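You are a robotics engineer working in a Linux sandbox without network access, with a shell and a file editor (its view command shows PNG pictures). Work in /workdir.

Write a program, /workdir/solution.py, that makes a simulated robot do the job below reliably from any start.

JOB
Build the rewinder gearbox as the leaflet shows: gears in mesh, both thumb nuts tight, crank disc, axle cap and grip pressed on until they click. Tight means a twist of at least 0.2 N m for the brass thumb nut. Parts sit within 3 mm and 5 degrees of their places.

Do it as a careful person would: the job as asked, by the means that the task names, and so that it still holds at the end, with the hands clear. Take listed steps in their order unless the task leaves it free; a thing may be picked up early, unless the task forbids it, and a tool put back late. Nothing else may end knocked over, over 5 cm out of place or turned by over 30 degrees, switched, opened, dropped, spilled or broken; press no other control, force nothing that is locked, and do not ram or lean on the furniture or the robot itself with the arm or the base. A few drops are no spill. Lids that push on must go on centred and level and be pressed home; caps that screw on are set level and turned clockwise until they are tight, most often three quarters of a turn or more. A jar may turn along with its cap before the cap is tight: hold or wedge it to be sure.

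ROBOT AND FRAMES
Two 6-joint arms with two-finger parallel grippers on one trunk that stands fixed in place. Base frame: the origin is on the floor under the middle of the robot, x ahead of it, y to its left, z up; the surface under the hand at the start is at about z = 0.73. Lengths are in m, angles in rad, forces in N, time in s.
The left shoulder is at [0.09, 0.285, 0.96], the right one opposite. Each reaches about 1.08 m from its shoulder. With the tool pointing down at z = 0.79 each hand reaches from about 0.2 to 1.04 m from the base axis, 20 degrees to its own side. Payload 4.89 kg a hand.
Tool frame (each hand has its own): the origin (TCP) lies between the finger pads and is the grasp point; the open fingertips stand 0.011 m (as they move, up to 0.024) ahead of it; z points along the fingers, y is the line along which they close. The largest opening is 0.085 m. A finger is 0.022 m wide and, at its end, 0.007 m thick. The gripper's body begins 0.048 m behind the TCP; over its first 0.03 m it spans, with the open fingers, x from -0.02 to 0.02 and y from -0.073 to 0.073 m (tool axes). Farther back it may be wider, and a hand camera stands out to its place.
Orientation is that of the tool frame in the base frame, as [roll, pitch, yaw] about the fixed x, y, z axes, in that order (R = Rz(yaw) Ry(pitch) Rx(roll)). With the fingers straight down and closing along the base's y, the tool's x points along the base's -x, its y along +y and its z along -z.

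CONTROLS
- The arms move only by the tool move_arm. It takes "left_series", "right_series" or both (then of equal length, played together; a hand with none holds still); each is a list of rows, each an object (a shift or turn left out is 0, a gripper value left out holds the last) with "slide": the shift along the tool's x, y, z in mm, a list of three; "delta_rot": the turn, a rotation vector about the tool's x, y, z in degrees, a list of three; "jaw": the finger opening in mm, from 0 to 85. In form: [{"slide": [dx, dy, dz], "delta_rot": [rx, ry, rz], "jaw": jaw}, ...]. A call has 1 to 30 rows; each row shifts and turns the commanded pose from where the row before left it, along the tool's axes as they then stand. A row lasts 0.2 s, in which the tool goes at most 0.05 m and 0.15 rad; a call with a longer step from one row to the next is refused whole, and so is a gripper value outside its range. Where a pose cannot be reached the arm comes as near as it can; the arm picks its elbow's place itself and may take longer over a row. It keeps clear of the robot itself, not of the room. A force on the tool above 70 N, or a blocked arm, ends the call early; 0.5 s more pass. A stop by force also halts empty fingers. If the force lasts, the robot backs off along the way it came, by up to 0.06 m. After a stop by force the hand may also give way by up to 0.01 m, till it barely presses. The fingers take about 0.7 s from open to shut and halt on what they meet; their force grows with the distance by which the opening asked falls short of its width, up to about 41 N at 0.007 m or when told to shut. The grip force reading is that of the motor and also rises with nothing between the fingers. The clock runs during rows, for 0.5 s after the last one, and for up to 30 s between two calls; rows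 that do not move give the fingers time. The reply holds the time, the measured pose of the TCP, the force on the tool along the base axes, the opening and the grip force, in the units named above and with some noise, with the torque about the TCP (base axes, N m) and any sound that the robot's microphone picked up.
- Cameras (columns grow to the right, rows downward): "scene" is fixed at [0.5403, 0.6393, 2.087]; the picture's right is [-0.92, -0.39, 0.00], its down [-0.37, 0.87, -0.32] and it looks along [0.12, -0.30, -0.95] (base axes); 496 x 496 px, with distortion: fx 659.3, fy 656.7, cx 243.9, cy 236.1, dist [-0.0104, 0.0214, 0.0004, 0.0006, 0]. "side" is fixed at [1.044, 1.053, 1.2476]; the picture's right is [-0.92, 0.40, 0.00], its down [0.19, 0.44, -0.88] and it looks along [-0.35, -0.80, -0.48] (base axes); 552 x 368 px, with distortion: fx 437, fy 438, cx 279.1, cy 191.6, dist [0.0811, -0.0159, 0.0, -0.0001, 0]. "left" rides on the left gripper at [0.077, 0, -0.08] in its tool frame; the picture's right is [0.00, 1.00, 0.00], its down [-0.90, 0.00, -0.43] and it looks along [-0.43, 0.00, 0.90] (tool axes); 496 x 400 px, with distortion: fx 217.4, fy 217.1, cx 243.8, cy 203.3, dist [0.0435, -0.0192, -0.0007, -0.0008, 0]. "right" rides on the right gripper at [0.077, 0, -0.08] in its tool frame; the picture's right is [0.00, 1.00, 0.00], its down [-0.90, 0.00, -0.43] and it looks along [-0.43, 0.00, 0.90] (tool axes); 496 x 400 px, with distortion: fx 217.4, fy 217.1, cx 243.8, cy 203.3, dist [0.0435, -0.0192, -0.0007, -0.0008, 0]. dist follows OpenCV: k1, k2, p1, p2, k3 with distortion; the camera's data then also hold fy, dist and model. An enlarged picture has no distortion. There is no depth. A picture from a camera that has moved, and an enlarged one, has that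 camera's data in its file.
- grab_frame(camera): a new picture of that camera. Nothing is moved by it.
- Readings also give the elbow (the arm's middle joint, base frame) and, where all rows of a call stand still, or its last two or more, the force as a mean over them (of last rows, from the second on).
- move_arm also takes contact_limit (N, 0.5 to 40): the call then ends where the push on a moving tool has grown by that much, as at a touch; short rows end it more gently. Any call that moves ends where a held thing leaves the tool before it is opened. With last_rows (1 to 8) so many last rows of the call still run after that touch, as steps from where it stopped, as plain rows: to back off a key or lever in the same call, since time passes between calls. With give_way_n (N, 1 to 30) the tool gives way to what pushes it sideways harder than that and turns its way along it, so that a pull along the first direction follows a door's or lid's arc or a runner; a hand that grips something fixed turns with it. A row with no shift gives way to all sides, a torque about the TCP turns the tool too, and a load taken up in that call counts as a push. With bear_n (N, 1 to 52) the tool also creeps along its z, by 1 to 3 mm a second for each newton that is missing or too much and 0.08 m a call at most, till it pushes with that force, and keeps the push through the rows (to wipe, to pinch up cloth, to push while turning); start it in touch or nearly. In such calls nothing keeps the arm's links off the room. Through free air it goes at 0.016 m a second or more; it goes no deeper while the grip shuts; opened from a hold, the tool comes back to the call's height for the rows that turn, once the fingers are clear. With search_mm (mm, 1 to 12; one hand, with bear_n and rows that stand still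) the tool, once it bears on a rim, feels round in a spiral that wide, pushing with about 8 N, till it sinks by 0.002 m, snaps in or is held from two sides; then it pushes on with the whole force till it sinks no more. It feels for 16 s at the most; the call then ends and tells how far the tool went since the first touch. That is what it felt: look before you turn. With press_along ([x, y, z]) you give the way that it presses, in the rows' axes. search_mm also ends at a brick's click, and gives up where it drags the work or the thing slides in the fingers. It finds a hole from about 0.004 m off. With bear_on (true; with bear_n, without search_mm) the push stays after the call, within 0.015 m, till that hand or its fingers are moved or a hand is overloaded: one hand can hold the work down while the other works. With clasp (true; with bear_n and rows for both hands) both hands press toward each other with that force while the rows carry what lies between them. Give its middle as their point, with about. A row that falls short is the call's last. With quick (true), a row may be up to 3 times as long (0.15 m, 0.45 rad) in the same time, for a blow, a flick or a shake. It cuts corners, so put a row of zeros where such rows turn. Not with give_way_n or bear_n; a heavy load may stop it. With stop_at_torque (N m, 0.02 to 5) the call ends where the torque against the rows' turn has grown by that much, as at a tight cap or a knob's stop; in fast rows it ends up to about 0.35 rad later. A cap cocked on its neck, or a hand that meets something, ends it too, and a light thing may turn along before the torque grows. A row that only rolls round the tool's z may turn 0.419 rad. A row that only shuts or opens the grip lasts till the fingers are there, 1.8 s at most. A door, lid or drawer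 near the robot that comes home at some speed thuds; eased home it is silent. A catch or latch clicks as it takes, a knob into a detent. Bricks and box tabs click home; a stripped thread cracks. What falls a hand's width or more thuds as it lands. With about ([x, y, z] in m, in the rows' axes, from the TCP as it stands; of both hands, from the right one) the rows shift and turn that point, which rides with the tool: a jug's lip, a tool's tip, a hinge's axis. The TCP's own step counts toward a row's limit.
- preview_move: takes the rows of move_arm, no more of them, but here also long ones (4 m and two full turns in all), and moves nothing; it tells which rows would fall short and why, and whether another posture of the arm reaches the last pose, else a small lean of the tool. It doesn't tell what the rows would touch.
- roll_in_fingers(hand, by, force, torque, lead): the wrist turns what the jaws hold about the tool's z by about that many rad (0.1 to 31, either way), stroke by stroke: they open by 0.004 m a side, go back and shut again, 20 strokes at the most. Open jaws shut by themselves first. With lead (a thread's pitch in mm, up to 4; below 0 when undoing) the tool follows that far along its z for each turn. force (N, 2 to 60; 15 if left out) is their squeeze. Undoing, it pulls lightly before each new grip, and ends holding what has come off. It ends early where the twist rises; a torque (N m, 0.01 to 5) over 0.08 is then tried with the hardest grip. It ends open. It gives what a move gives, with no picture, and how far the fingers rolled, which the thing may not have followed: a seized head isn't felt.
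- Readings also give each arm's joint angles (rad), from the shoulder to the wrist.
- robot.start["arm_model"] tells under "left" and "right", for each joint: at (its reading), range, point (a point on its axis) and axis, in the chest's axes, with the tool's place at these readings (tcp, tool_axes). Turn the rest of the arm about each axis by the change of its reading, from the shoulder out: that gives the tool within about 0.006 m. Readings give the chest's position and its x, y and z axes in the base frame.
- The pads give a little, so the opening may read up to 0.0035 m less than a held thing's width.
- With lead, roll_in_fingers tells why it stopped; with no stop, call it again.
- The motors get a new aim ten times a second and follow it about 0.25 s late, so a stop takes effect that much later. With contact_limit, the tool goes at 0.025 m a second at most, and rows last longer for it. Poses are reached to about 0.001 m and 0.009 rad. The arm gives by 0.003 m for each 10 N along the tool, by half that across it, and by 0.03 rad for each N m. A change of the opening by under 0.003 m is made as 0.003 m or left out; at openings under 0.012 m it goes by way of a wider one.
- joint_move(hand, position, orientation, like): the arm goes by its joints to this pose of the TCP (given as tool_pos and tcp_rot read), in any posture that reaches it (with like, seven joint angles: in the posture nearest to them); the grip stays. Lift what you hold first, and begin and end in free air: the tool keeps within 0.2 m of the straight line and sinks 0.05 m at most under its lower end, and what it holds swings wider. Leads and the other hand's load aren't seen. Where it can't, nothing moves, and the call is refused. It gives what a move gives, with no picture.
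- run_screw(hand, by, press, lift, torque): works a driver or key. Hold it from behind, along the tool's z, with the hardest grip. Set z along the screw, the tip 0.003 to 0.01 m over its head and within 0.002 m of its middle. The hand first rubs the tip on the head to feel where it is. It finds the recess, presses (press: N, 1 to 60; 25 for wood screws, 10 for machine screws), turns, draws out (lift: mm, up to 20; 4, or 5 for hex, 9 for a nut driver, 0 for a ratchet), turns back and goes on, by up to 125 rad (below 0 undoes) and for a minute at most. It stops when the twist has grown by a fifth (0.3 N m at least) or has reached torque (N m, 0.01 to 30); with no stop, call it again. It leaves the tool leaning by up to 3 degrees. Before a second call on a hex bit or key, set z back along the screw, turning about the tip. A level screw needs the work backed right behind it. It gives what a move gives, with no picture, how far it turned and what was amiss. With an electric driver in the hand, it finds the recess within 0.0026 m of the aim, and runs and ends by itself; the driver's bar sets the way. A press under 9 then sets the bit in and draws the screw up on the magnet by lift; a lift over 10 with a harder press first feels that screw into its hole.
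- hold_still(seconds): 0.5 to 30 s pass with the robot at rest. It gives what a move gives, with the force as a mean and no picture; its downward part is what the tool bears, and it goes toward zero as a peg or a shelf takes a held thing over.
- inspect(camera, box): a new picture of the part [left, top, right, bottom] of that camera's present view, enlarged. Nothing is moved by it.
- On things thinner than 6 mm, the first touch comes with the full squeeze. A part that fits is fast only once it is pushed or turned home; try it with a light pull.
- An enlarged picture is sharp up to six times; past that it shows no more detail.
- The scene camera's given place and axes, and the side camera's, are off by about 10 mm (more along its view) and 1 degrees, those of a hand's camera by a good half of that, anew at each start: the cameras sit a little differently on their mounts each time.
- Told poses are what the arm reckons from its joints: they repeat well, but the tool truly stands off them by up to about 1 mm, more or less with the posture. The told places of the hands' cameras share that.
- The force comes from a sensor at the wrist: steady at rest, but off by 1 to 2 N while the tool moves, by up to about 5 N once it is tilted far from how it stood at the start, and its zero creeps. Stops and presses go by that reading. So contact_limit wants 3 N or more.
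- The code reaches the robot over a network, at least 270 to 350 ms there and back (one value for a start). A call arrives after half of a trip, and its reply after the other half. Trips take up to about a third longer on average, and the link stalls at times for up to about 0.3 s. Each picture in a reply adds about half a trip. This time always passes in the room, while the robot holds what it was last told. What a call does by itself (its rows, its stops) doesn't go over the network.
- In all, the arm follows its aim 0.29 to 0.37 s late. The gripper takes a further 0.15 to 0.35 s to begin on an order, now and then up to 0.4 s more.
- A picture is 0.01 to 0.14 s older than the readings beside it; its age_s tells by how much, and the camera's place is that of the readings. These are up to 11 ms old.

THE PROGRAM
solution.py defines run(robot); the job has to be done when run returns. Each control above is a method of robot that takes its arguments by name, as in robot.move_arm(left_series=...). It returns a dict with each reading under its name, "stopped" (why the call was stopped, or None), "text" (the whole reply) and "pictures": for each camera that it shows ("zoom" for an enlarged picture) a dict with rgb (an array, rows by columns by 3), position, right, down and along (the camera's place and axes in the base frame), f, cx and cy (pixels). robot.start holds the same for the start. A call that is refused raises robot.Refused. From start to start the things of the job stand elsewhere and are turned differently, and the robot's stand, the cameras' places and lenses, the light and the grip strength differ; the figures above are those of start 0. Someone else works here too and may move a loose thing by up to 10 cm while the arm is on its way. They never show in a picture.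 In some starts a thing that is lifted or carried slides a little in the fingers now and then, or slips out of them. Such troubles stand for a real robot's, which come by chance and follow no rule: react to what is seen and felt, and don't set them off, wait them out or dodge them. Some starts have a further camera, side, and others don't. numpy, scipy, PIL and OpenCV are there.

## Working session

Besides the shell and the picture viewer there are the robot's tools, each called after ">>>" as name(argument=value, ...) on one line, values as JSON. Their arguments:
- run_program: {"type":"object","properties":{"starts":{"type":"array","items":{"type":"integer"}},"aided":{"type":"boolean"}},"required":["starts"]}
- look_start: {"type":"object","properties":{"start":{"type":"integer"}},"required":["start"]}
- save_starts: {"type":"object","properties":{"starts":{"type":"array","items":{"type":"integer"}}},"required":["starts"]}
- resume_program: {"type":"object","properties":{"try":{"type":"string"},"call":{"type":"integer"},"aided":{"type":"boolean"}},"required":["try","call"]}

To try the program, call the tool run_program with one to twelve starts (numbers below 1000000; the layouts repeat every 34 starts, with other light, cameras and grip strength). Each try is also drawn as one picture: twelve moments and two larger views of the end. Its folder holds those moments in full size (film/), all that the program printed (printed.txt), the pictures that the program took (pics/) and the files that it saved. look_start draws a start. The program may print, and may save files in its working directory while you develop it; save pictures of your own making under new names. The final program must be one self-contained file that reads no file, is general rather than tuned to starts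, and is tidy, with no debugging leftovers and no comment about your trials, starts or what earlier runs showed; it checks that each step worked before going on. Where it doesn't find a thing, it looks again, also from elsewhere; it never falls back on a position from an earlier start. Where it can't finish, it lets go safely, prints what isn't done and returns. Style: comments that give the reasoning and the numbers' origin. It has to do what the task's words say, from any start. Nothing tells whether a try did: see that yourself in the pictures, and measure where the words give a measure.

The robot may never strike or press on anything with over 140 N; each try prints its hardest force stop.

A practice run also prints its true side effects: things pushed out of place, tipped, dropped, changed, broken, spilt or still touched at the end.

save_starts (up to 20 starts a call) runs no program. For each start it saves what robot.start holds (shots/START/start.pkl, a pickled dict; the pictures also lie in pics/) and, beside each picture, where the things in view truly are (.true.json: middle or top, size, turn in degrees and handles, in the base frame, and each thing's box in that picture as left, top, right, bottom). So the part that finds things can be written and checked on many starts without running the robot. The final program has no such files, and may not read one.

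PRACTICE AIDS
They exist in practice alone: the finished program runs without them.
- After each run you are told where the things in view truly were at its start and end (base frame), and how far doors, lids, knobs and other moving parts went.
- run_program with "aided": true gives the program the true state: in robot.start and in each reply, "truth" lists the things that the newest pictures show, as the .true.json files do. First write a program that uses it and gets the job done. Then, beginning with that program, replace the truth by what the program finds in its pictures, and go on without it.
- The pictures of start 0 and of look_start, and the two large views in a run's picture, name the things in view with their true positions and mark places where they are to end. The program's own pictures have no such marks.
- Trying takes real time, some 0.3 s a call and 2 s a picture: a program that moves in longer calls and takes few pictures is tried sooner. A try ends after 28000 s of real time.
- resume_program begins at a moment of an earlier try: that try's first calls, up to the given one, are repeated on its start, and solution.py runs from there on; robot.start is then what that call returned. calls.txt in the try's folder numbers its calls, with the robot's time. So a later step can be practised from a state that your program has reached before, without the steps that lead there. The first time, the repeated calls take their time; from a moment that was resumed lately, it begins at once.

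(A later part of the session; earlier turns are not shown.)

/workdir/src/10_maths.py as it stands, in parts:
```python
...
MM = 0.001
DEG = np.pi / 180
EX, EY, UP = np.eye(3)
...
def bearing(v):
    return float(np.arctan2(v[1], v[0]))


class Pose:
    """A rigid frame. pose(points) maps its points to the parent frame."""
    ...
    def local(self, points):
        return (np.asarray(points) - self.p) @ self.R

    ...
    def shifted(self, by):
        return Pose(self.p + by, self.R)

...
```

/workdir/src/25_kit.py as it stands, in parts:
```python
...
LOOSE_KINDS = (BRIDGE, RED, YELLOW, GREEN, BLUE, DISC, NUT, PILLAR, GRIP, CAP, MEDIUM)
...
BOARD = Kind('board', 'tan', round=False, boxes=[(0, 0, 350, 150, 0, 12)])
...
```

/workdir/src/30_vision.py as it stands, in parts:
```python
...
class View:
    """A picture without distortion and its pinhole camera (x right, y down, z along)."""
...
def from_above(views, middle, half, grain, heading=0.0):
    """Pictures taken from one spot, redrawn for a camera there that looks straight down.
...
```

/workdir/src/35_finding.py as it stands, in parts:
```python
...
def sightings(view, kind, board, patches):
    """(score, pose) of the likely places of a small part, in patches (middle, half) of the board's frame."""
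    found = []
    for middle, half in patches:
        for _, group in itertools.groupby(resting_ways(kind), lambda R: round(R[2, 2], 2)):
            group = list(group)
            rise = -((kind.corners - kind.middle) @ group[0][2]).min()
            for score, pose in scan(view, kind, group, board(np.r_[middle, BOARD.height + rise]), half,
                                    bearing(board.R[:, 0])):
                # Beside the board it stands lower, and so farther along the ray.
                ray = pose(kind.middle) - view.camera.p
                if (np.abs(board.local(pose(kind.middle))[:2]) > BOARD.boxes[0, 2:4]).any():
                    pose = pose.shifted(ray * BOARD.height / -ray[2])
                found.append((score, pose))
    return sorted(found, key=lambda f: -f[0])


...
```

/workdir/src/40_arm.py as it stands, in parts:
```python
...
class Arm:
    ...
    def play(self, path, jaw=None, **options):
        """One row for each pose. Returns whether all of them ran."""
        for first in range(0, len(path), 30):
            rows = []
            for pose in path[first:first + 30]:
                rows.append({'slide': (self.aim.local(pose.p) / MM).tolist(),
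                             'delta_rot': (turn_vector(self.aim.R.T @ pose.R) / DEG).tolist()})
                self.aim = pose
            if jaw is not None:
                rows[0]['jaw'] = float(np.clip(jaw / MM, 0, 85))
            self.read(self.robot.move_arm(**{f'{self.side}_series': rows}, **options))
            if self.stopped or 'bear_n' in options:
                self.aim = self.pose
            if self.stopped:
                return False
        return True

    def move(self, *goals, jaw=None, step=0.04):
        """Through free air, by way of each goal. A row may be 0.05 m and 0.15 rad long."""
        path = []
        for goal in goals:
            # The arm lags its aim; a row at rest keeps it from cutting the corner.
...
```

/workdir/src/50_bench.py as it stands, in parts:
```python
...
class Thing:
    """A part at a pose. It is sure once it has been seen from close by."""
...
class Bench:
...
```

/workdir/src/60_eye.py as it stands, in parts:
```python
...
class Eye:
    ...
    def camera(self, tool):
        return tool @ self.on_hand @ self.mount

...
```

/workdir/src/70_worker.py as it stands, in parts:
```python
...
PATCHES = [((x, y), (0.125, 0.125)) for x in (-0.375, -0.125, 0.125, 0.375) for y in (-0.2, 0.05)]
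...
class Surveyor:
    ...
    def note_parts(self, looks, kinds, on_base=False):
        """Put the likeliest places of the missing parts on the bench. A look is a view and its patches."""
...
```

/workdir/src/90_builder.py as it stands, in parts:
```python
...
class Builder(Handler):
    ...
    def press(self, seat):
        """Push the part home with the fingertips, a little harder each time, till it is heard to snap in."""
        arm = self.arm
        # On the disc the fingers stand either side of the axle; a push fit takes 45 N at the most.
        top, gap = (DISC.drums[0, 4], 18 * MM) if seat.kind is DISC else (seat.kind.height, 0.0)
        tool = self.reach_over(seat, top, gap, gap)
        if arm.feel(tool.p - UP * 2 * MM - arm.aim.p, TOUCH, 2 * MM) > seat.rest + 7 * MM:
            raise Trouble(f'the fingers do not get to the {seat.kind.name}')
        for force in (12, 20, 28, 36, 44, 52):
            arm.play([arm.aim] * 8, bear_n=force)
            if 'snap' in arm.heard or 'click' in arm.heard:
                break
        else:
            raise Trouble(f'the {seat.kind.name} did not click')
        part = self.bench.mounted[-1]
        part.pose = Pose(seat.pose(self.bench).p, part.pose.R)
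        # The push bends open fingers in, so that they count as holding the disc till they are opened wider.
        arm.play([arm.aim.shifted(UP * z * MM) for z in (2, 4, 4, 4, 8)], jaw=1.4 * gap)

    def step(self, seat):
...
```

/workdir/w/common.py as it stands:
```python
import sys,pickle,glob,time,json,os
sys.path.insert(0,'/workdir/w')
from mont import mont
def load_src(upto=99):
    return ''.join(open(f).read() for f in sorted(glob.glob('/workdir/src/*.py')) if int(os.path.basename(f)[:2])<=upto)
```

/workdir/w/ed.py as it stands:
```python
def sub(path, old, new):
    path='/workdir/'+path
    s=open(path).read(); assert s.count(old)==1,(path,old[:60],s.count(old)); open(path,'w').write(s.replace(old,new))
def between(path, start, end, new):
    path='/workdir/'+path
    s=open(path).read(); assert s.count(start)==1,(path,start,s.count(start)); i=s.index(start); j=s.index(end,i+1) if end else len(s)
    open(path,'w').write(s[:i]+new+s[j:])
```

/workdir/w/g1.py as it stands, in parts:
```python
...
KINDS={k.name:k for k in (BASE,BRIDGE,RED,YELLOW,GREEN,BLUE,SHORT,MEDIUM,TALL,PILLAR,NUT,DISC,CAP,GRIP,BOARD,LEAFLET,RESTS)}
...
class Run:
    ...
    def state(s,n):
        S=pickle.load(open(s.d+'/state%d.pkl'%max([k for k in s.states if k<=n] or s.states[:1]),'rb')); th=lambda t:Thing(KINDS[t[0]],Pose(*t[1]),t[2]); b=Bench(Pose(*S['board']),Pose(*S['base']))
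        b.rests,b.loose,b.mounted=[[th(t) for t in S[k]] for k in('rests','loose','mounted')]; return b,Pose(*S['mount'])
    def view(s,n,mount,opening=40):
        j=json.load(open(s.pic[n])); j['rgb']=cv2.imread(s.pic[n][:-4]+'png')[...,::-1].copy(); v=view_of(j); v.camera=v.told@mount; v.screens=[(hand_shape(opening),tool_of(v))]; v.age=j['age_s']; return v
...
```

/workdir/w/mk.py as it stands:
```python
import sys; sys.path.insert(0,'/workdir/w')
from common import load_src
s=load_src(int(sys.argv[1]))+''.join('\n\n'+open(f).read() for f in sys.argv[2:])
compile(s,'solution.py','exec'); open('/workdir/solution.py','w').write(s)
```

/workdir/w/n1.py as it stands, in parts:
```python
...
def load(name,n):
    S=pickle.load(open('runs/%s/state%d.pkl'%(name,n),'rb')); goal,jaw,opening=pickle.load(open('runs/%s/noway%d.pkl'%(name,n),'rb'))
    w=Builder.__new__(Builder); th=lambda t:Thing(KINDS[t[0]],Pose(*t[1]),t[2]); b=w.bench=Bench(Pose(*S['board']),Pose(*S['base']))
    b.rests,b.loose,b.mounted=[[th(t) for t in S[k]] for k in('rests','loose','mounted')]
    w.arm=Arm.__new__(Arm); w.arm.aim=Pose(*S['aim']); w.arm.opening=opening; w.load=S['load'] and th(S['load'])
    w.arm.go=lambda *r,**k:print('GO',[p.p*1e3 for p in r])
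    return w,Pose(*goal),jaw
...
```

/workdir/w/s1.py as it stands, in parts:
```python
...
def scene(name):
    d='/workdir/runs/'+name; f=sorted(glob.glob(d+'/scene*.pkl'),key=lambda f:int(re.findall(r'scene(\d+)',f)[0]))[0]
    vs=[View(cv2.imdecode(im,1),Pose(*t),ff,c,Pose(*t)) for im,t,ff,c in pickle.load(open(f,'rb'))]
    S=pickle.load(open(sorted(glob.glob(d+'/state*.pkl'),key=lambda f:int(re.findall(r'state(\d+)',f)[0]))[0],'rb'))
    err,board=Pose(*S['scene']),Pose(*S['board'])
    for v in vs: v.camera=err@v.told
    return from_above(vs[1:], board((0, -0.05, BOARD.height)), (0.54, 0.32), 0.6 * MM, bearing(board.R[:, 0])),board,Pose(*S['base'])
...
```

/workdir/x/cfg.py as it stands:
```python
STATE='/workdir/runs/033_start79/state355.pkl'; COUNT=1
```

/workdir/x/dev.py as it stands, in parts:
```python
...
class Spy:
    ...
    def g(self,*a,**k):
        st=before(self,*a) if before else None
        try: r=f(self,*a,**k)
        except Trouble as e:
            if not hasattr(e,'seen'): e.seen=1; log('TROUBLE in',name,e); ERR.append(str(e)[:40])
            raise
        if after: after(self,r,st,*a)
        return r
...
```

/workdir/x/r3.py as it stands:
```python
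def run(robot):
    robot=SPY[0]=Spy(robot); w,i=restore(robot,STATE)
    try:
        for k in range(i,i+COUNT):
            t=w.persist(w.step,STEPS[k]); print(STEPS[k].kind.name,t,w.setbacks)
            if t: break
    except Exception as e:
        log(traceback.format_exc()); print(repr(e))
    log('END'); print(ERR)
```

View /tmp/m.png

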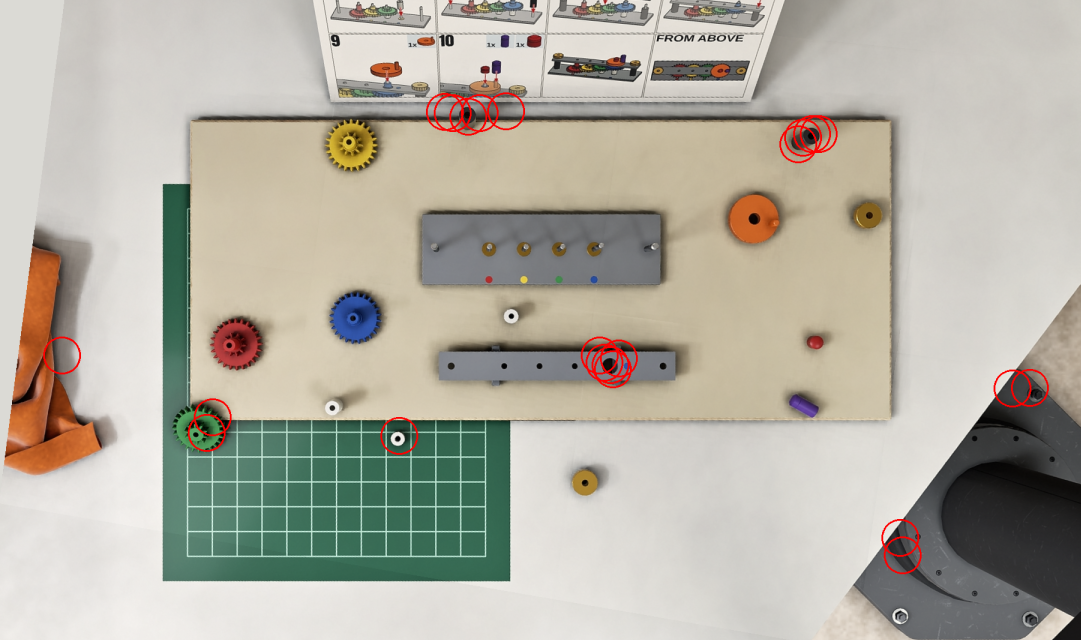

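```bash
cd /workdir && cat > w/s9.py <<'E'
import sys; sys.path.insert(0,'w')
from g1 import *
from multiprocessing import Pool
def one(d):
    n=min(int(re.findall(r'state(\d+)',f)[0]) for f in glob.glob(d+'/state*.pkl'))
    S=pickle.load(open(d+'/state%d.pkl'%n,'rb')); board=Pose(*S['board']); err=Pose(*S['scene'])
    f=min(glob.glob(d+'/scene*.pkl'),key=lambda f:int(re.findall(r'scene(\d+)',f)[0]))
    vs=[View(cv2.imdecode(a,1),err@Pose(*t),f,c,Pose(*t)) for a,t,f,c in pickle.load(open(f,'rb'))]
    m=from_above(vs[1:], board((0, -0.05, BOARD.height)), (0.54, 0.32), 0.6 * MM, bearing(board.R[:, 0]))
    w=Builder.__new__(Builder); w.bench=Bench(board,Pose(*S['base'])); w.load=None; w.empty=[]
    w.note_parts([(m,PATCHES)],LOOSE_KINDS)
    true=[Thing(KINDS[t[0]],Pose(*t[1])) for t in S['loose']]
    return d[5:],[t.kind.name for t in true if not any(g.kind.tint==t.kind.tint and np.linalg.norm((g.middle-t.middle)[:2])<0.02 for g in w.bench.loose)],[(g.kind.name,(board.local(g.middle)[:2]*1e3).round().tolist()) for g in w.bench.loose if not any(g.kind.tint==t.kind.tint and np.linalg.norm((g.middle-t.middle)[:2])<0.02 for t in true)]
with Pool(4) as p:
    for r in p.map(one,sorted(glob.glob('runs/03[38]_start*'))):
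        if r[1] or r[2]: print(r)
E
nproc; python3 w/s9.py; cat > /tmp/e.py <<'E'
from ed import *
sub('src/35_finding.py',"""                # Beside the board it stands lower, and so farther along the ray.
                ray = pose(kind.middle) - view.camera.p
                if (np.abs(board.local(pose(kind.middle))[:2]) > BOARD.boxes[0, 2:4]).any():
                    pose = pose.shifted(ray * BOARD.height / -ray[2])
                found.append((score, pose))
""","""                beside = (np.abs(board.local(pose(kind.middle))[:2]) - BOARD.boxes[0, 2:4]).max()
                if beside > 0:
                    # There it stands lower, and so farther along the ray. The farther out, the
                    # likelier it is something else, such as the robot's own dark stand.
                    ray = pose(kind.middle) - view.camera.p
                    score, pose = score * (1 - beside / 0.5), pose.shifted(ray * BOARD.height / -ray[2])
                found.append((score, pose))
""")
E
PYTHONPATH=w python3 /tmp/e.py; echo NEW; python3 w/s9.py
```

```text
2
('033_start47', ['thumb nut'], [('blue gear', [-150.0, -75.0]), ('thumb nut', [86.0, -191.0])])
('038_start103', ['thumb nut'], [])
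('038_start107', ['pillar'], [])
('038_start110', ['pillar'], [('pillar', [423.0, -185.0])])
('038_start119', [], [('pillar', [475.0, -119.0])])
NEW
('033_start47', ['thumb nut'], [('blue gear', [-150.0, -75.0]), ('thumb nut', [86.0, -191.0])])
('038_start103', ['thumb nut'], [])
('038_start107', ['pillar'], [])
('038_start119', [], [('pillar', [-71.0, 150.0])])
```

```bash
cd /workdir && sed -i 's/w,i=restore(robot,STATE)/w,i=restore(robot,STATE); w.arm.rest()/' x/r3.py && echo "STATE='/workdir/runs/038_start107/state134.pkl'; COUNT=1" > x/cfg.py; python3 w/mk.py 90 x/dev.py x/r3.py x/cfg.py; python3 - <<'E'
import sys; sys.path.insert(0,'/workdir/w')
from g1 import *
print({k:round(v.steadiness/DEG,1) for k,v in KINDS.items()})
E
```

```text
{'base': 62.0, 'bridge': 62.0, 'red gear': 62.0, 'yellow gear': 62.0, 'green gear': 62.0, 'blue gear': 62.0, 'short spacer': np.float64(27.3), 'medium spacer': np.float64(7.9), 'tall spacer': 0.0, 'pillar': 0.0, 'thumb nut': np.float64(13.4), 'crank disc': 62.0, 'axle cap': np.float64(15.0), 'grip': 0.0, 'board': 62.0, 'leaflet': 62.0, 'bridge rests': 62.0}
```

>>> resume_program(try="038_start107", call=195)

```text
start 107: the program ran to its end; ended at 540 s after 73 calls; force stops 0; side effects: none; picture: runs/039_start107/film.png
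truly, at the start (base frame, m): gearbox base middle [0.801, 0.33, 0.777], turned -135.0 degrees; train gear middle [1.073, 0.503, 0.76], turned -111.0 degrees; short gear spacer middle [0.75, 0.494, 0.746], turned -150.0 degrees; train gear middle [0.955, 0.366, 0.755], turned 32.0 degrees; medium gear spacer middle [0.807, 0.618, 0.737], turned -134.0 degrees; train gear middle [0.989, 0.607, 0.75], turned 123.0 degrees; tall gear spacer middle [0.726, 0.534, 0.743], turned 83.0 degrees; train gear middle [0.88, 0.518, 0.755], turned -158.0 degrees; gearbox pillar middle [0.939, 0.301, 0.761], turned 41.0 degrees; gearbox pillar middle [0.62, 0.019, 0.761], turned -176.0 degrees; gearbox bridge middle [0.709, 0.401, 0.754], turned -135.0 degrees; brass thumb nut middle [0.715, 0.186, 0.748], turned -14.0 degrees; brass thumb nut middle [0.519, 0.1, 0.739], turned 160.0 degrees; crank disc middle [0.601, 0.211, 0.756], turned -139.0 degrees; axle cap middle [0.523, 0.217, 0.749], turned 52.0 degrees; crank grip middle [0.565, 0.037, 0.736], turned 167.0 degrees
truly, at the end (base frame, m): gearbox base middle [0.801, 0.33, 0.777], turned -135.0 degrees; train gear middle [0.838, 0.367, 0.769], turned -135.0 degrees; short gear spacer middle [0.75, 0.494, 0.746], turned -150.0 degrees; train gear middle [0.955, 0.366, 0.755], turned 32.0 degrees; medium gear spacer middle [0.807, 0.618, 0.737], turned -134.0 degrees; train gear middle [0.989, 0.607, 0.75], turned 123.0 degrees; tall gear spacer middle [0.726, 0.534, 0.743], turned 83.0 degrees; train gear middle [0.88, 0.518, 0.755], turned -158.0 degrees; gearbox pillar middle [0.939, 0.301, 0.761], turned 42.0 degrees; gearbox pillar middle [0.62, 0.019, 0.761], turned -176.0 degrees; gearbox bridge middle [0.709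, 0.401, 0.754], turned -135.0 degrees; brass thumb nut middle [0.715, 0.186, 0.748], turned -14.0 degrees; brass thumb nut middle [0.519, 0.1, 0.738], turned 161.0 degrees; crank disc middle [0.601, 0.211, 0.756], turned -139.0 degrees; axle cap middle [0.523, 0.217, 0.749], turned 52.0 degrees; crank grip middle [0.565, 0.037, 0.736], turned 167.0 degrees
red gear None 0
['pick red gear']
```

```bash
cd /workdir && grep -vE "  feel|  base True|  load|roll_in|borne|bear_n" runs/039_start107/log.txt | cut -c1-150; for s in 103 105 107 113 117 119; do grep -B2 -A7 -E "held thing left.*\[\]|shifted in" runs/038_start$s/log.txt | grep -E "pick|examine|TROUBLE|set down|AFAR|ABOVE" | cut -c1-110; echo; done | head -70
```

```text
135 390s === STEP 0 red gear state135
138 398s pick red gear False 0.04 shift [0.34 0.53 0.01] tilt 30 lean 30 w 11.8/24.0 None
142 406s examine red gear GONE 0.14/0.00 [1083.62  522.04  771.95] len 67 tilt 39 low 14.0
160 416s AFAR
164 432s examine red gear GONE 0.20/0.00 [740.52 503.32 750.58] len 106 tilt 89 low -2.8
168 445s examine red gear sure 0.55/0.90 [764.16 205.14 756.98] len 248 tilt 125 low 11.8
173 463s pick red gear True 0.61 shift [ 0.25 -0.44 -0.13] tilt 24 lean -56 w 51.4/51.6 [-4.39 -0.   14.45]
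178 480s set down [639.01 108.28 770.29] tilt 49
184 494s examine red gear sure 0.51/0.97 [633.21 131.85 759.91] len 358 tilt 0 low 11.9
189 511s pick red gear True 0.64 shift [0.31 0.4  0.26] tilt 0 lean 0 w 11.8/12.0 [ 0.41 -0.   44.39]
200 530s lift 0 lower red gear 0.6
207 538s seat red gear True 0.59/0.98 [-0.26 -0.13 -0.1 ] tilt 0.6 top 0.2
207 538s END
646 1559s TROUBLE in feel stopped in row 5 (left hand): the held thing left the tool; the commanded pose is no

448 1052s pick thumb nut True 0.80 shift [ 0.14  0.38 -0.11] tilt 0 lean 0 w 24.5/24.9 [-0.76  0.   27.74]
449 1054s TROUBLE in travel stopped in row 5 (left hand): the held thing left the tool; the commanded pose is 
465 1072s examine thumb nut GONE 0.19/0.15 [699.61 214.27 771.67] len 14 tilt 76 low 29.1
628 1530s pick grip True 0.73 shift [0.36 0.49 0.01] tilt 53 lean 36 w 13.0/12.9 [ 5.56  0.   37.13]
629 1534s TROUBLE in travel stopped in row 13 (left hand): the held thing left the tool; the commanded pose is
647 1561s examine grip sure 0.68/0.95 [623.58 287.04 748.01] len 107 tilt 93 low 11.1

152 328s pick red gear True 0.66 shift [0.49 0.06 0.24] tilt 0 lean 0 w 11.8/12.0 [-0.08 -0.   43.37]
153 332s TROUBLE in travel stopped in row 16 (left hand): the held thing left the tool; the commanded pose is 
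168 347s examine red gear GONE 0.18/0.00 [789.44 324.24 788.44] len 85 tilt 120 low 43.4
410 860s examine medium spacer sure 0.81/0.43 [656.4  120.82 751.29] len 158 tilt 0 low 12.3
415 878s TROUBLE in pick stopped in row 4 (left hand): the held thing left the tool; the commanded pose is now
432 899s examine medium spacer sure 0.76/0.38 [656.5  120.73 750.91] len 152 tilt 0 low 11.9
437 916s pick medium spacer True 0.82 shift [0.09 0.03 0.02] tilt 0 lean 0 w 14.0/14.0 [ 0.37 -0.   28.59]
438 918s TROUBLE in travel stopped in row 10 (left hand): the held thing left the tool; the commanded pose is 
458 953s examine medium spacer GONE 0.52/0.25 [740.21 233.06 745.72] len 34 tilt 86 low 8.2
895 1995s set down [816.48 501.76 755.74] tilt 7
895 1995s TROUBLE in step the grip has shifted in the fingers
912 2014s examine grip sure 0.72/0.53 [816.39 501.29 757.27] len 157 tilt 0 low 13.8
917 2027s pick grip True 0.78 shift [-0.12 -0.07 -0.02] tilt 0 lean 0 w 13.0/12.8 [ 1.2  -0.   33.43]

517 1279s TROUBLE in feel stopped in row 1 (left hand): the held thing left the tool; the commanded pose is no

494 1178s TROUBLE in feel stopped in row 4 (left hand): the held thing left the tool; the commanded pose is no

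196 407s TROUBLE in pick stopped in row 4 (left hand): the held thing left the tool; the commanded pose is now
212 429s examine yellow gear sure 0.56/0.98 [1006.3   319.93  755.24] len 369 tilt 0 low 11.7
```

```bash
cd /workdir && for s in 103 113 117; do grep -B7 -A12 -E "TROUBLE in feel" runs/038_start$s/log.txt | grep -v "base True" | cut -c1-150; echo; done
```

```text
635 1531s seat crank disc True 0.87/0.84 [0.06 0.03 1.17] tilt 0.2 top 1.3
641 1547s   feel 17.0 left 3.0 dF [0. 0. 1.]
644 1555s    ~ move_arm {'bear_n': 28} None ['heard: snap']
645 1558s pressed [-2.6  0.6 13.4] [51.68 -0.08 86.46] w 22.4
646 1559s    ~ move_arm {'contact_limit': 4.5} stopped in row 5 (left hand): the held thing left the tool; the commanded pose is now the measured one 
646 1559s TROUBLE in feel stopped in row 5 (left hand): the held thing left the tool; the commanded pose is now the measured one
649 1565s   feel 21.4 left 0.0 dF [ 0.1 -0.2 -0.4]
649 1565s recovered, load False
654 1567s seat crank disc True 0.81/0.92 [ 0.11  0.21 -0.01] tilt 0.1 top 0.0
660 1579s   feel 17.0 left 0.0 dF [-0.5 -0.1  3.4]
662 1584s pressed [ 0.  -0.5  1.3] [51.66  0.3  88.46] w 24.8
663 1586s   feel 20.6 left 0.0 dF [ 0.4 -0.2 -0.5]
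663 1586s === STEP 13 axle cap state663
667 1596s   feel 40.2 left 0.0 dF [0.1 0.1 0.2]
669 1600s pick axle cap True 0.75 shift [0.33 0.17 0.03] tilt 0 lean 0 w 13.0/12.8 [-0.26 -0.   27.38]

506 1257s seat crank disc True 0.81/0.89 [0.15 0.51 0.89] tilt 0.5 top 1.1
512 1268s   feel 17.1 left 3.7 dF [-0.7  0.2  1.9]
515 1275s    ~ move_arm {'bear_n': 28} None ['heard: snap']
516 1278s pressed [ 0.3 -0.3 12.9] [52.01 -0.46 86.79] w 29.1
517 1279s    ~ move_arm {'contact_limit': 4.5} stopped in row 1 (left hand): the held thing left the tool; the commanded pose is now the measured one 
517 1279s TROUBLE in feel stopped in row 1 (left hand): the held thing left the tool; the commanded pose is now the measured one
520 1285s   feel 26.6 left 0.0 dF [-0.1  0.3 -0.7]
520 1285s recovered, load False
525 1286s seat crank disc True 0.83/0.98 [0.2  0.19 0.38] tilt 0.4 top 0.5
531 1297s   feel 16.9 left 2.8 dF [-1.1  0.3  1.1]
533 1302s pressed [ 1.  -0.3  0.1] [52.56 -0.47 90.39] w 25.6
534 1304s   feel 19.4 left 0.0 dF [-0.2  0.4  0. ]
534 1304s === STEP 13 axle cap state534
538 1314s   feel 40.0 left 0.0 dF [ 0.3 -0.1  0.6]
540 1317s pick axle cap True 0.76 shift [ 0.09 -0.09  0.02] tilt 0 lean 0 w 13.0/12.8 [ 0.43 -0.   27.91]

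481 1148s seat crank disc True 0.83/0.91 [-0.47 -0.16  1.44] tilt 0.2 top 1.5
488 1164s   feel 17.0 left 3.7 dF [0.8 0.  0.9]
492 1174s    ~ move_arm {'bear_n': 36} None ['heard: snap']
493 1177s pressed [-1.9 -0.2 16.1] [51.67  0.71 86.6 ] w 26.8
494 1178s    ~ move_arm {'contact_limit': 4.5} stopped in row 4 (left hand): the held thing left the tool; the commanded pose is now the measured one 
494 1178s TROUBLE in feel stopped in row 4 (left hand): the held thing left the tool; the commanded pose is now the measured one
497 1184s   feel 23.1 left 0.0 dF [ 0.4 -1.   0.1]
497 1184s recovered, load False
502 1186s seat crank disc True 0.82/0.99 [-0.12 -0.03  0.06] tilt 0.2 top 0.2
508 1198s   feel 16.9 left 2.4 dF [-0.3 -0.7  1.1]
510 1202s pressed [0.2 1.7 1.1] [51.86 -0.15 90.87] w 25.2
511 1204s   feel 19.8 left 0.0 dF [ 0.3 -0.8 -0.9]
511 1204s === STEP 13 axle cap state511
515 1213s   feel 40.1 left 0.0 dF [-0.8 -0.6  1.6]
517 1216s pick axle cap True 0.76 shift [0.28 0.15 0.05] tilt 0 lean 0 w 13.0/12.8 [-0.06  0.   28.41]
```

```bash
cd /workdir && for d in runs/03[38]_*; do awk '/STEP 12/{f=1} /STEP 13/{f=0} f' $d/log.txt | grep -E "snap|pressed|held thing.*\[\]" | sed -E "s/^[0-9]+ [0-9]+s +//; s/~ move_arm //; s/None \['heard: snap'\]//; s/\(left hand\): the held.*/LEFT/" | tr '\n' '|'; echo; done | cut -c1-200
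```

```text
{'bear_n': 36} |pressed [-2.1  0.9 22.1] [52.11  1.   86.52] w 23.6|
{'bear_n': 20} |pressed [ 1.  -0.5  4.4] [51.39  0.83 87.51] w 24.8|
{'bear_n': 28} |pressed [-2.5 -1.4 12.2] [52.36 -0.79 86.43] w 22.8|
{'bear_n': 36} |pressed [-0.3  0.4 19. ] [51.    0.88 86.28] w 22.7|
{'bear_n': 36} |pressed [-1.4 -0.6 17.4] [51.5   0.57 86.64] w 26.7|
{'bear_n': 20} |pressed [-0.6  0.1  3.6] [51.6   0.27 86.38] w 24.8|
{'bear_n': 28} |pressed [ 0.6 -0.5  8.4] [52.4  -1.05 85.03] w 24.0|
{'bear_n': 28} |pressed [-1.7  0.4  9.9] [51.8   0.68 86.95] w 22.4|
{'bear_n': 20} |pressed [-0.2  0.1  3. ] [51.26 -0.17 87.07] w 24.8|
{'bear_n': 28} |pressed [-1.3 -0.8 12.2] [51.08  1.13 86.47] w 22.4|
{'bear_n': 20} |pressed [-0.6 -0.1  5.6] [52.31 -0.11 86.83] w 24.8|
{'bear_n': 36} |pressed [-1.1 -1.8 20.4] [52.39 -1.33 85.72] w 22.8|
{'bear_n': 28} |pressed [-0.8  0.4 10. ] [51.88  0.84 86.2 ] w 22.7|
{'bear_n': 28} |pressed [-1.  -1.   9.9] [51.7   0.37 87.1 ] w 23.2|
{'bear_n': 28} |pressed [-1.5  1.6 10.1] [51.24  0.7  86.61] w 22.0|
{'bear_n': 28} |pressed [-2.6  0.6 13.4] [51.68 -0.08 86.46] w 22.4|{'contact_limit': 4.5} stopped in row 5 LEFT|pressed [ 0.  -0.5  1.3] [51.66  0.3  88.46] w 24.8|
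{'bear_n': 36} |pressed [-1.3  1.5 16.6] [51.05  1.09 86.77] w 23.1|
{'bear_n': 28} |pressed [-1.4  0.3 12. ] [51.56  0.44 86.62] w 22.4|
{'bear_n': 28} |pressed [-1.7 -0.7  9.9] [51.63  0.49 86.39] w 23.2|
{'bear_n': 28} |pressed [-0.6 -1.1  8.3] [51.69  0.93 86.22] w 23.2|
{'bear_n': 28} |pressed [ 0.3 -0.3 12.9] [52.01 -0.46 86.79] w 29.1|{'contact_limit': 4.5} stopped in row 1 LEFT|pressed [ 1.  -0.3  0.1] [52.56 -0.47 90.39] w 25.6|
{'bear_n': 28} |pressed [-0.1  0.2  9.7] [51.52  0.76 87.62] w 18.8|
{'bear_n': 36} |pressed [-1.9 -0.2 16.1] [51.67  0.71 86.6 ] w 26.8|{'contact_limit': 4.5} stopped in row 4 LEFT|pressed [0.2 1.7 1.1] [51.86 -0.15 90.87] w 25.2|
{'bear_n': 20} |pressed [-0.1 -0.1  3.6] [51.93 -0.05 86.67] w 25.3|
```

```bash
cd /workdir && cat > /tmp/e.py <<'E'
from ed import *
sub('src/40_arm.py',"""            if self.stopped or 'bear_n' in options:
                self.aim = self.pose
            if self.stopped:
                return False
        return True
""","""            if self.stopped:
                self.aim = self.pose
                return False
            if 'bear_n' in options:
                # Arm and fingers give by about 0.5 mm to each newton, so the aim has crept that far beyond the tool.
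                self.aim = self.pose.shifted(self.pose.axis * options['bear_n'] * 0.5 * MM)
        return True
""")
sub('src/90_builder.py',"""        arm.play([arm.aim.shifted(UP * z * MM) for z in (2, 4, 4, 4, 8)], jaw=1.4 * gap)
""","""        arm.play([arm.pose.shifted(UP * z * MM) for z in (-3, -3, -3, -3, 6)], jaw=1.4 * gap)
        arm.aim = arm.pose
""")
E
PYTHONPATH=w python3 /tmp/e.py; awk 'length>120' src/*.py; grep "STEP 12" runs/038_start117/log.txt
```

```text
459 1112s === STEP 12 crank disc state459
```

```bash
cd /workdir; cat x/r3.py; cat x/dev.py | head -80; wc -l src/*.py; ls runs | tail -5
```

```text
def run(robot):
    robot=SPY[0]=Spy(robot); w,i=restore(robot,STATE); w.arm.rest()
    try:
        for k in range(i,i+COUNT):
            t=w.persist(w.step,STEPS[k]); print(STEPS[k].kind.name,t,w.setbacks)
            if t: break
    except Exception as e:
        log(traceback.format_exc()); print(repr(e))
    log('END'); print(ERR)
# ---- development harness (never part of the final file) ----
import pickle,time,copyreg,traceback,os,sys
np.set_printoptions(precision=2,suppress=True,linewidth=200)
KINDS={k.name:k for k in (BASE,BRIDGE,RED,YELLOW,GREEN,BLUE,SHORT,MEDIUM,TALL,PILLAR,NUT,DISC,CAP,GRIP,BOARD,LEAFLET,RESTS)}
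LOG=open('log.txt','w'); SHOT=[0]
class Spy:
    def __init__(s,r): s.r=r; s.start=r.start; s.n=0; s.Refused=r.Refused; s.clock=r.start.get('clock',0); s.truth=r.start.get('truth')
    def __getattr__(s,name):
        f=getattr(s.r,name)
        def call(**k):
            d=f(**k); s.n+=1; s.clock=d.get('clock',s.clock); s.truth=d.get('truth',s.truth)
            extra=[l for l in d['text'].split('\n') if l and not l.startswith(('left_','right_','chest','clock','truth','left joints','right joints','stopped'))] if name!='inspect' else []
            if (d.get('stopped') and 'as much as was asked' not in d['stopped']) or extra: log('   ~',name,{a:b for a,b in k.items() if 'series' not in a},d.get('stopped'),extra)
            return d
        return call
SPY=[None]
def log(*a):
    print('%d %.0fs'%(SPY[0].n,SPY[0].clock),*a,file=LOG,flush=True)
def draw(views,shape,pose,tag):
    ims=[]
    for v in views:
        im=cv2.resize(v.rgb[...,::-1],None,fx=1,fy=1).copy()
        for u in outline(v,shape,pose,0.001 if shape.extent<0.1 else 0.002)[1]:
            x,y=np.round(u).astype(int)
            if 0<=x<im.shape[1] and 0<=y<im.shape[0]: im[y:y+2,x:x+2]=(255,255,0) if shape.tint not in('blue','green') else (0,255,255)
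        ims.append(cv2.copyMakeBorder(im,0,max(0,400-im.shape[0]),0,0,0)[:400])
    os.makedirs('ov',exist_ok=True); cv2.imwrite('ov/%04d_%s.jpg'%(SPY[0].n,tag),np.hstack(ims))
FITS=[]
_refine=refine
def refine(views,shape,pose,*a,**k):
    f=_refine(views,shape,pose,*a,**k); FITS.append((views,shape,f)); del FITS[:-60]; return f
def bestfit(kind):
    c=[x for x in FITS if x[1] is kind and x[0] is FITS[-1][0]] or FITS[-1:]; return max(c,key=lambda x:x[2].score)
def hook(cls,name,after=None,before=None):
    f=getattr(cls,name)
    def g(self,*a,**k):
        st=before(self,*a) if before else None
        try: r=f(self,*a,**k)
        except Trouble as e:
            if not hasattr(e,'seen'): e.seen=1; log('TROUBLE in',name,e); ERR.append(str(e)[:40])
            raise
        if after: after(self,r,st,*a)
        return r
    setattr(cls,name,g)
ERR=[]
def a_exam(w,r,st,t):
    v,k,f=FITS[-1]; log('examine',k.name,'sure' if t.sure else 'GONE','%.2f/%.2f'%(f.share,f.colour),f.pose(k.middle)*1e3,'len %.0f'%f.length,'tilt %.0f low %.1f'%(angle_between(f.pose.axis,UP)/DEG,lowest(k,f.pose)*1e3-730)); draw(v,k,f.pose,'ex')
def a_pick(w,r,st,t,g):
    v,k,f=FITS[-1]; log('pick',k.name,r,'%.2f'%f.share,'shift',(f.pose(k.middle)-st)*1e3,'tilt %.0f lean %.0f w %.1f/%.1f'%(angle_between(g.tool.axis,-UP)/DEG,g.lean/DEG,g.width*1e3,w.arm.opening*1e3),w.load and w.load.pose.p*1e3); draw(v,k,f.pose,'pick')
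    if not r: ERR.append('pick '+k.name)
def a_load(w,r,st):
    v,k,f=bestfit(w.load.kind); log('  load','%.2f'%f.share,w.load.pose.p*1e3,'axis',w.load.pose.axis[:2]/DEG,'at',r and w.bench.base.pose.local(r.p)*1e3, '' if k.round or not r else 'yaw %.2f'%(wrap(bearing(r.R[:,0])-bearing(w.bench.base.pose.R[:,0]))/DEG)); draw(v,k,f.pose,'load')
def a_track(w,r,st):
    v,k,f=bestfit(FITS[-1][1]); log('  base',r,'%.2f'%f.share,len(v),st.local(f.pose.p)*1e3,turn_vector(st.R.T@f.pose.R)/DEG); draw(v,k,f.pose,'base')
def a_seat(w,r,st,seat):
    v,k,f=bestfit(seat.kind); log('seat',k.name,bool(r),'%.2f/%.2f'%(f.share,f.colour),seat.pose(w.bench).local(f.pose.p)*1e3,'tilt %.1f'%(angle_between(f.pose.axis,UP)/DEG),'top %.1f'%((f.pose(k.corners)-seat.pose(w.bench)(k.corners))[:,2].max()*1e3)); draw(v,k,f.pose,'seat')
hook(Surveyor,'examine',a_exam); hook(Handler,'pick',a_pick,lambda w,t,g:t.middle); hook(Handler,'measure_load',a_load); hook(Surveyor,'track_base',a_track,lambda w:w.bench.base.pose)
hook(Builder,'inspect_seat',a_seat); hook(Builder,'work_down',lambda w,r,st,seat,b,lift:log('lift %.0f lower'%(lift*1e3),seat.kind.name,'%.1f'%(r*1e3)))
hook(Handler,'set_down',lambda w,r,st:log('set down',w.bench.loose[-1].middle*1e3,'tilt %.0f'%(w.bench.loose[-1].tilt/DEG)))
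hook(Arm,'feel',lambda a,r,st,shift,*x:log('  feel %.1f left %.1f'%(np.linalg.norm(shift)*1e3,r*1e3),'dF',a.force-st),lambda a,*x:a.force)
hook(Eye,'balance',lambda e,r,st,b:log('gains',e.gains)); hook(Surveyor,'take_stock',lambda w,r,st:log('on hand',w.eye.on_hand.p*1e3,'stock missing',[k.name for k in LOOSE_KINDS if w.missing(k)>0])); hook(Builder,'step'); hook(Surveyor,'travel'); hook(Surveyor,'looks_from_afar',lambda *a:log('AFAR')); hook(Surveyor,'looks_from_above',lambda *a:log('ABOVE'))
_go=Arm.go
def go(a,*goals,**k):
    try: return _go(a,*goals,**k)
    except Trouble:
        P=Posture(goals[-1]); log('go failed',goals[-1].p*1e3,goals[-1].axis,'off',(a.pose.p-goals[-1].p)*1e3,turn_vector(a.pose.R@goals[-1].R.T)/DEG,'stretch %.3f roll %.2f in %.2f'%(P.stretch,P.roll,P.inward)); raise
Arm.go=go
pk=lambda P:(P.p,P.R)
def save(w,i,tag=''):
    th=lambda t:(t.kind.name,pk(t.pose),t.sure,[(v.rgb,pk(v.camera),v.f,v.centre,pk(v.told)) for v in t.views] if i==0 else [])
    b=w.bench; pickle.dump(dict(n=SPY[0].n,i=i,board=pk(b.board.pose),base=pk(b.base.pose),rests=[th(t) for t in b.rests],loose=[th(t) for t in b.loose],mounted=[th(t) for t in b.mounted],mount=pk(w.eye.mount),on_hand=pk(w.eye.on_hand),gains=w.eye.gains,heights=w.base_heights,scene=pk(w.scene_error),aim=pk(w.arm.aim),
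      load=w.load and th(w.load),grasp=w.grasp and (w.grasp.width,w.grasp.opening,w.grasp.lean),held=w.grasp and pk(w.grasp.held)),open('state%d.pkl'%SPY[0].n,'wb')); log('=== STEP',i,tag,'state%d'%SPY[0].n)
def restore(robot,path):
    S=pickle.load(open(path,'rb')); robot.start=dict(robot.start); robot.start['pictures']=pickle.load(open('/workdir/shots/0/start.pkl','rb'))['pictures']
    if 'left_tool_pos' not in robot.start: robot.start.update({k:v for k,v in robot.hold_still(seconds=0.5).items() if k!='pictures'})
    w=Builder(robot); th=lambda t:Thing(KINDS[t[0]],Pose(*t[1]),t[2]); b=w.bench=Bench(Pose(*S['board']),levelled(Pose(*S['base'])))
    b.rests,b.loose,b.mounted=[[th(t) for t in S[k]] for k in('rests','loose','mounted')]; w.base_heights=S.get('heights') or [np.median([pickle.load(open(f,'rb'))['base'][0][2] for f in __import__('glob').glob(os.path.dirname(path)+'/state*.pkl')])]*20; w.eye.mount=Pose(*S['mount']); w.eye.gains=S.get('gains',1.0); w.eye.on_hand=Pose(*S['on_hand']) if 'on_hand' in S else Pose((.0769,0,-.07955),turn(-EY*25.5*DEG)@turn(UP*np.pi/2)); w.eye.readings=[w.eye.on_hand]*30; w.scene_error=Pose(*S['scene']); w.arm.aim=Pose(*S['aim'])
    for t,se in zip(b.mounted,STEPS[:12]): t.pose=se.pose(b)
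    if S['load'] : w.load=th(S['load']); w.grasp=Grasp(None,*S['grasp'],0); w.grasp.held=Pose(*S['held']); w.grasp.shut=w.arm.opening
    robot.n+=S['n']; return w,S['i']
    98 src/10_maths.py
   126 src/20_shapes.py
    82 src/25_kit.py
   298 src/30_vision.py
   197 src/35_finding.py
   182 src/40_arm.py
   371 src/50_bench.py
    97 src/60_eye.py
   357 src/70_worker.py
   196 src/80_handler.py
   333 src/90_builder.py
  2337 total
038_start113
038_start116
038_start117
038_start119
039_start107
```

```bash
cd /workdir; cat src/40_arm.py
```

```text
# ---------------------------------------------------------------------------
# The arm: its reach, the room that the hand takes, and its moves
# ---------------------------------------------------------------------------

class Trouble(Exception):
    """A move or a look did not work out; the caller looks again and makes a new try."""


SHOULDER = np.array([0.06, 0.42, 0.96])   # the left arm's first axis (arm_model), at chest height
DOWNWARD = np.diag([-1.0, 1, -1])         # fingers down, the hand's camera toward the base's -x
OPEN = 85 * MM
STRETCH = 0.812                           # a little under the 0.817 m of the straight arm


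def pointing(heading, tilt=(0, 0, 0)):
    """Tool axes: pointing down with the camera opposite to heading, then tilted (rotation vector)."""
    return turn(tilt) @ turn(UP * heading) @ DOWNWARD


def tilt_and_heading(R):
    tilt = swing(-UP, R[:, 2])
    return turn_vector(tilt), bearing(-(tilt.T @ R)[:, 0])


class Posture:
    """The left arm's wrist for a tool pose. The three link lengths are those of arm_model."""

    def __init__(self, tool):
        self.wrist = tool.p - 0.242 * tool.axis
        out = self.wrist - SHOULDER
        self.azimuth = bearing(out) + np.arcsin(min(0.134 / np.hypot(*out[:2]), 1))
        across = level(self.azimuth + np.pi / 2)
        link = unit(np.cross(tool.axis, across))
        self.bend = self.wrist - 0.1 * link
        self.forearm = self.bend + 0.134 * across
        self.stretch = np.linalg.norm(self.forearm - SHOULDER)
        self.roll = np.arctan2(np.cross(link, tool.R[:, 0]) @ tool.axis, -tool.R[:, 0] @ link)
        self.inward = -tool.axis @ level(self.azimuth)

    def possible(self, spare=0.0):
        """The last joint turns 3.05 rad either way."""
        return (0.24 + spare < self.stretch < STRETCH - spare and abs(self.roll) < 2.9 - 20 * spare
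                and self.inward < 0.6)


def blend(start, end, step, turn_step):
    """Poses after start up to end, on a straight line, turning the way the wrist allows."""
    (tilt0, heading0), (tilt1, heading1) = tilt_and_heading(start.R), tilt_and_heading(end.R)
    a, b = Posture(start), Posture(end)
    allowed = b.roll - a.roll + b.azimuth - a.azimuth
    sweep = allowed + wrap(heading1 - heading0 - allowed)
    count = max(np.linalg.norm(end.p - start.p) / step, (abs(sweep) + np.linalg.norm(tilt1 - tilt0)) / turn_step)
    return [Pose(start.p + s * (end.p - start.p), pointing(heading0 + s * sweep, tilt0 + s * (tilt1 - tilt0)))
            for s in np.linspace(0, 1, int(count) + 2)[1:]]


def fingertip(opening):
    """How far the tips stand ahead of the TCP: they swing on links 57 mm long."""
    return np.sqrt((57.15 * MM) ** 2 - (opening / 2 - 5.3 * MM) ** 2) - 32.4 * MM


@functools.lru_cache(maxsize=None)
def hand_shape(opening_mm):
    """Body, pads, their backs and the knuckles, in the tool's frame."""
    gap, tip = opening_mm / 2, fingertip(opening_mm * MM) / MM
    boxes = [(0, 0, 21, 73, -80, -48), (0, 0, 38, 42, -150, -80), (-45, 0, 13, 14, -122, -81)]
    for side in (-1, 1):
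        boxes += [(0, side * (gap + 3.6), 11, 3.6, tip - 37.5, tip),
                  (0, side * (gap + 10), 8, 3.5, tip - 45, tip - 5),
                  (0, side * (gap + 16), 20, 16, -48, tip - 36)]
    return Shape('black', boxes=boxes)


@functools.lru_cache(maxsize=None)
def hand_balls(opening_mm):
    """Centres and radii of balls that cover the hand: fine on the fingers, coarse farther back."""
    centres, radii = [], []
    camera_and_bracket = np.array([(86, 0, 19, 16, -116, -77), (52, 0, 18, 12, -125, -95)]) * MM
    for x, y, a, b, z0, z1 in [*hand_shape(opening_mm).boxes, *camera_and_bracket]:
        step = 3.7 * MM if a < 12 * MM else 9 * MM if z1 > -0.079 else 16 * MM
        low, high = np.array([x - a, y - b, z0]), np.array([x + a, y + b, z1])
        axes = [np.linspace(p, q, int(np.ceil((q - p) / step)) + 1) for p, q in zip(low, high)]
        grid = np.array(np.meshgrid(*axes)).reshape(3, -1).T
        skin = grid[(np.isclose(grid, low) | np.isclose(grid, high)).any(axis=1)]
        centres.append(skin)
        radii.append(np.full(len(skin), 0.0 if a < 12 * MM else 0.4 * step))
    return np.vstack(centres), np.concatenate(radii)


def arm_balls(tool, opening):
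    """Balls (base frame) that cover the hand, the wrist and the end of the forearm."""
    centres, radii = hand_balls(round(opening / MM))
    at = Posture(tool)
    joints = [tool.p - 0.16 * tool.axis, at.wrist, at.bend, at.forearm, 0.7 * at.forearm + 0.3 * SHOULDER]
    links = np.vstack([np.linspace(a, b, 5) for a, b in zip(joints, joints[1:])])
    return np.vstack([tool(centres), links]), np.concatenate([radii, np.full(len(links), 0.062)])


class Arm:
    """Moves by poses. The controls take steps from the commanded pose, so that is kept as aim."""

    def __init__(self, robot, side):
        self.robot, self.side = robot, side
        self.heard = ''
        self.read(robot.start)
        self.aim = self.pose

    def read(self, reply):
        turned = Rotation.from_euler('xyz', reply[f'{self.side}_tcp_rot']).as_matrix()
        self.pose = Pose(reply[f'{self.side}_tool_pos'], turned)
        self.force = np.array(reply[f'{self.side}_wrist_force'])
        self.moment = np.array(reply[f'{self.side}_moment'])
        self.opening = reply[f'{self.side}_width']
        self.stopped = reply['stopped']
        self.heard += ''.join(line for line in reply['text'].splitlines() if line.startswith('heard'))

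    def play(self, path, jaw=None, **options):
        """One row for each pose. Returns whether all of them ran."""
        for first in range(0, len(path), 30):
            rows = []
            for pose in path[first:first + 30]:
                rows.append({'slide': (self.aim.local(pose.p) / MM).tolist(),
                             'delta_rot': (turn_vector(self.aim.R.T @ pose.R) / DEG).tolist()})
                self.aim = pose
            if jaw is not None:
                rows[0]['jaw'] = float(np.clip(jaw / MM, 0, 85))
            self.read(self.robot.move_arm(**{f'{self.side}_series': rows}, **options))
            if self.stopped:
                self.aim = self.pose
                return False
            if 'bear_n' in options:
                # Arm and fingers give by about 0.5 mm to each newton, so the aim has crept that far beyond the tool.
                self.aim = self.pose.shifted(self.pose.axis * options['bear_n'] * 0.5 * MM)
        return True

    def move(self, *goals, jaw=None, step=0.04):
        """Through free air, by way of each goal. A row may be 0.05 m and 0.15 rad long."""
        path = []
        for goal in goals:
            # The arm lags its aim; a row at rest keeps it from cutting the corner.
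            path += blend(path[-1] if path else self.aim, goal, step, 0.135) + [goal]
        if not self.play(path, jaw):
            raise Trouble(self.stopped)
        # The arm is good to 1 mm and 0.009 rad. What the readings differ by beyond
        # that is an error of the kept aim; below it, it is mostly the joints' play.
        off, askew = self.pose.p - self.aim.p, turn_vector(self.pose.R @ self.aim.R.T)
        miss = max(np.linalg.norm(off) / (1.3 * MM), np.linalg.norm(askew) / 0.012)
        share = 1.0 if miss > 1 else 0.25
        self.aim = Pose(self.aim.p + share * off, turn(share * askew) @ self.aim.R)
        return miss

    def go(self, *goals, **how):
        """Like move, but makes sure that the last goal is reached."""
        if self.move(*goals, **how) > 1 and self.move(goals[-1], **how) > 1 and self.move(goals[-1], **how) > 2.5:
            raise Trouble('the arm does not get there')

    def feel(self, shift, limit, step=3 * MM):
        """Go straight by shift, or till the push has grown by limit. Returns the way left to go."""
        start, length = self.aim, np.linalg.norm(shift)
        path = [start.shifted(s * shift) for s in np.linspace(0, 1, int(length / step) + 2)[1:]]
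        if self.play(path, contact_limit=limit):
            return 0.0
        if 'as much as was asked' not in self.stopped:
            raise Trouble(self.stopped)
        # After a touch the commanded pose stays on the line, as far along as the tool got.
        gone = (self.pose.p - start.p) @ unit(shift)
        self.aim = start.shifted(gone * unit(shift))
        return max(length - gone, 0.01 * MM)

    def set_jaw(self, opening):
        self.play([self.aim], jaw=opening)

    def roll(self, by, lead, torque):
        """Turn what is between the fingers clockwise, by that angle or up to the torque. They end open."""
        self.read(self.robot.roll_in_fingers(hand=self.side, by=by, lead=lead, torque=torque))
        self.aim = self.pose

    def rest(self):
        self.read(self.robot.hold_still(seconds=1))
        self.aim = self.pose
```

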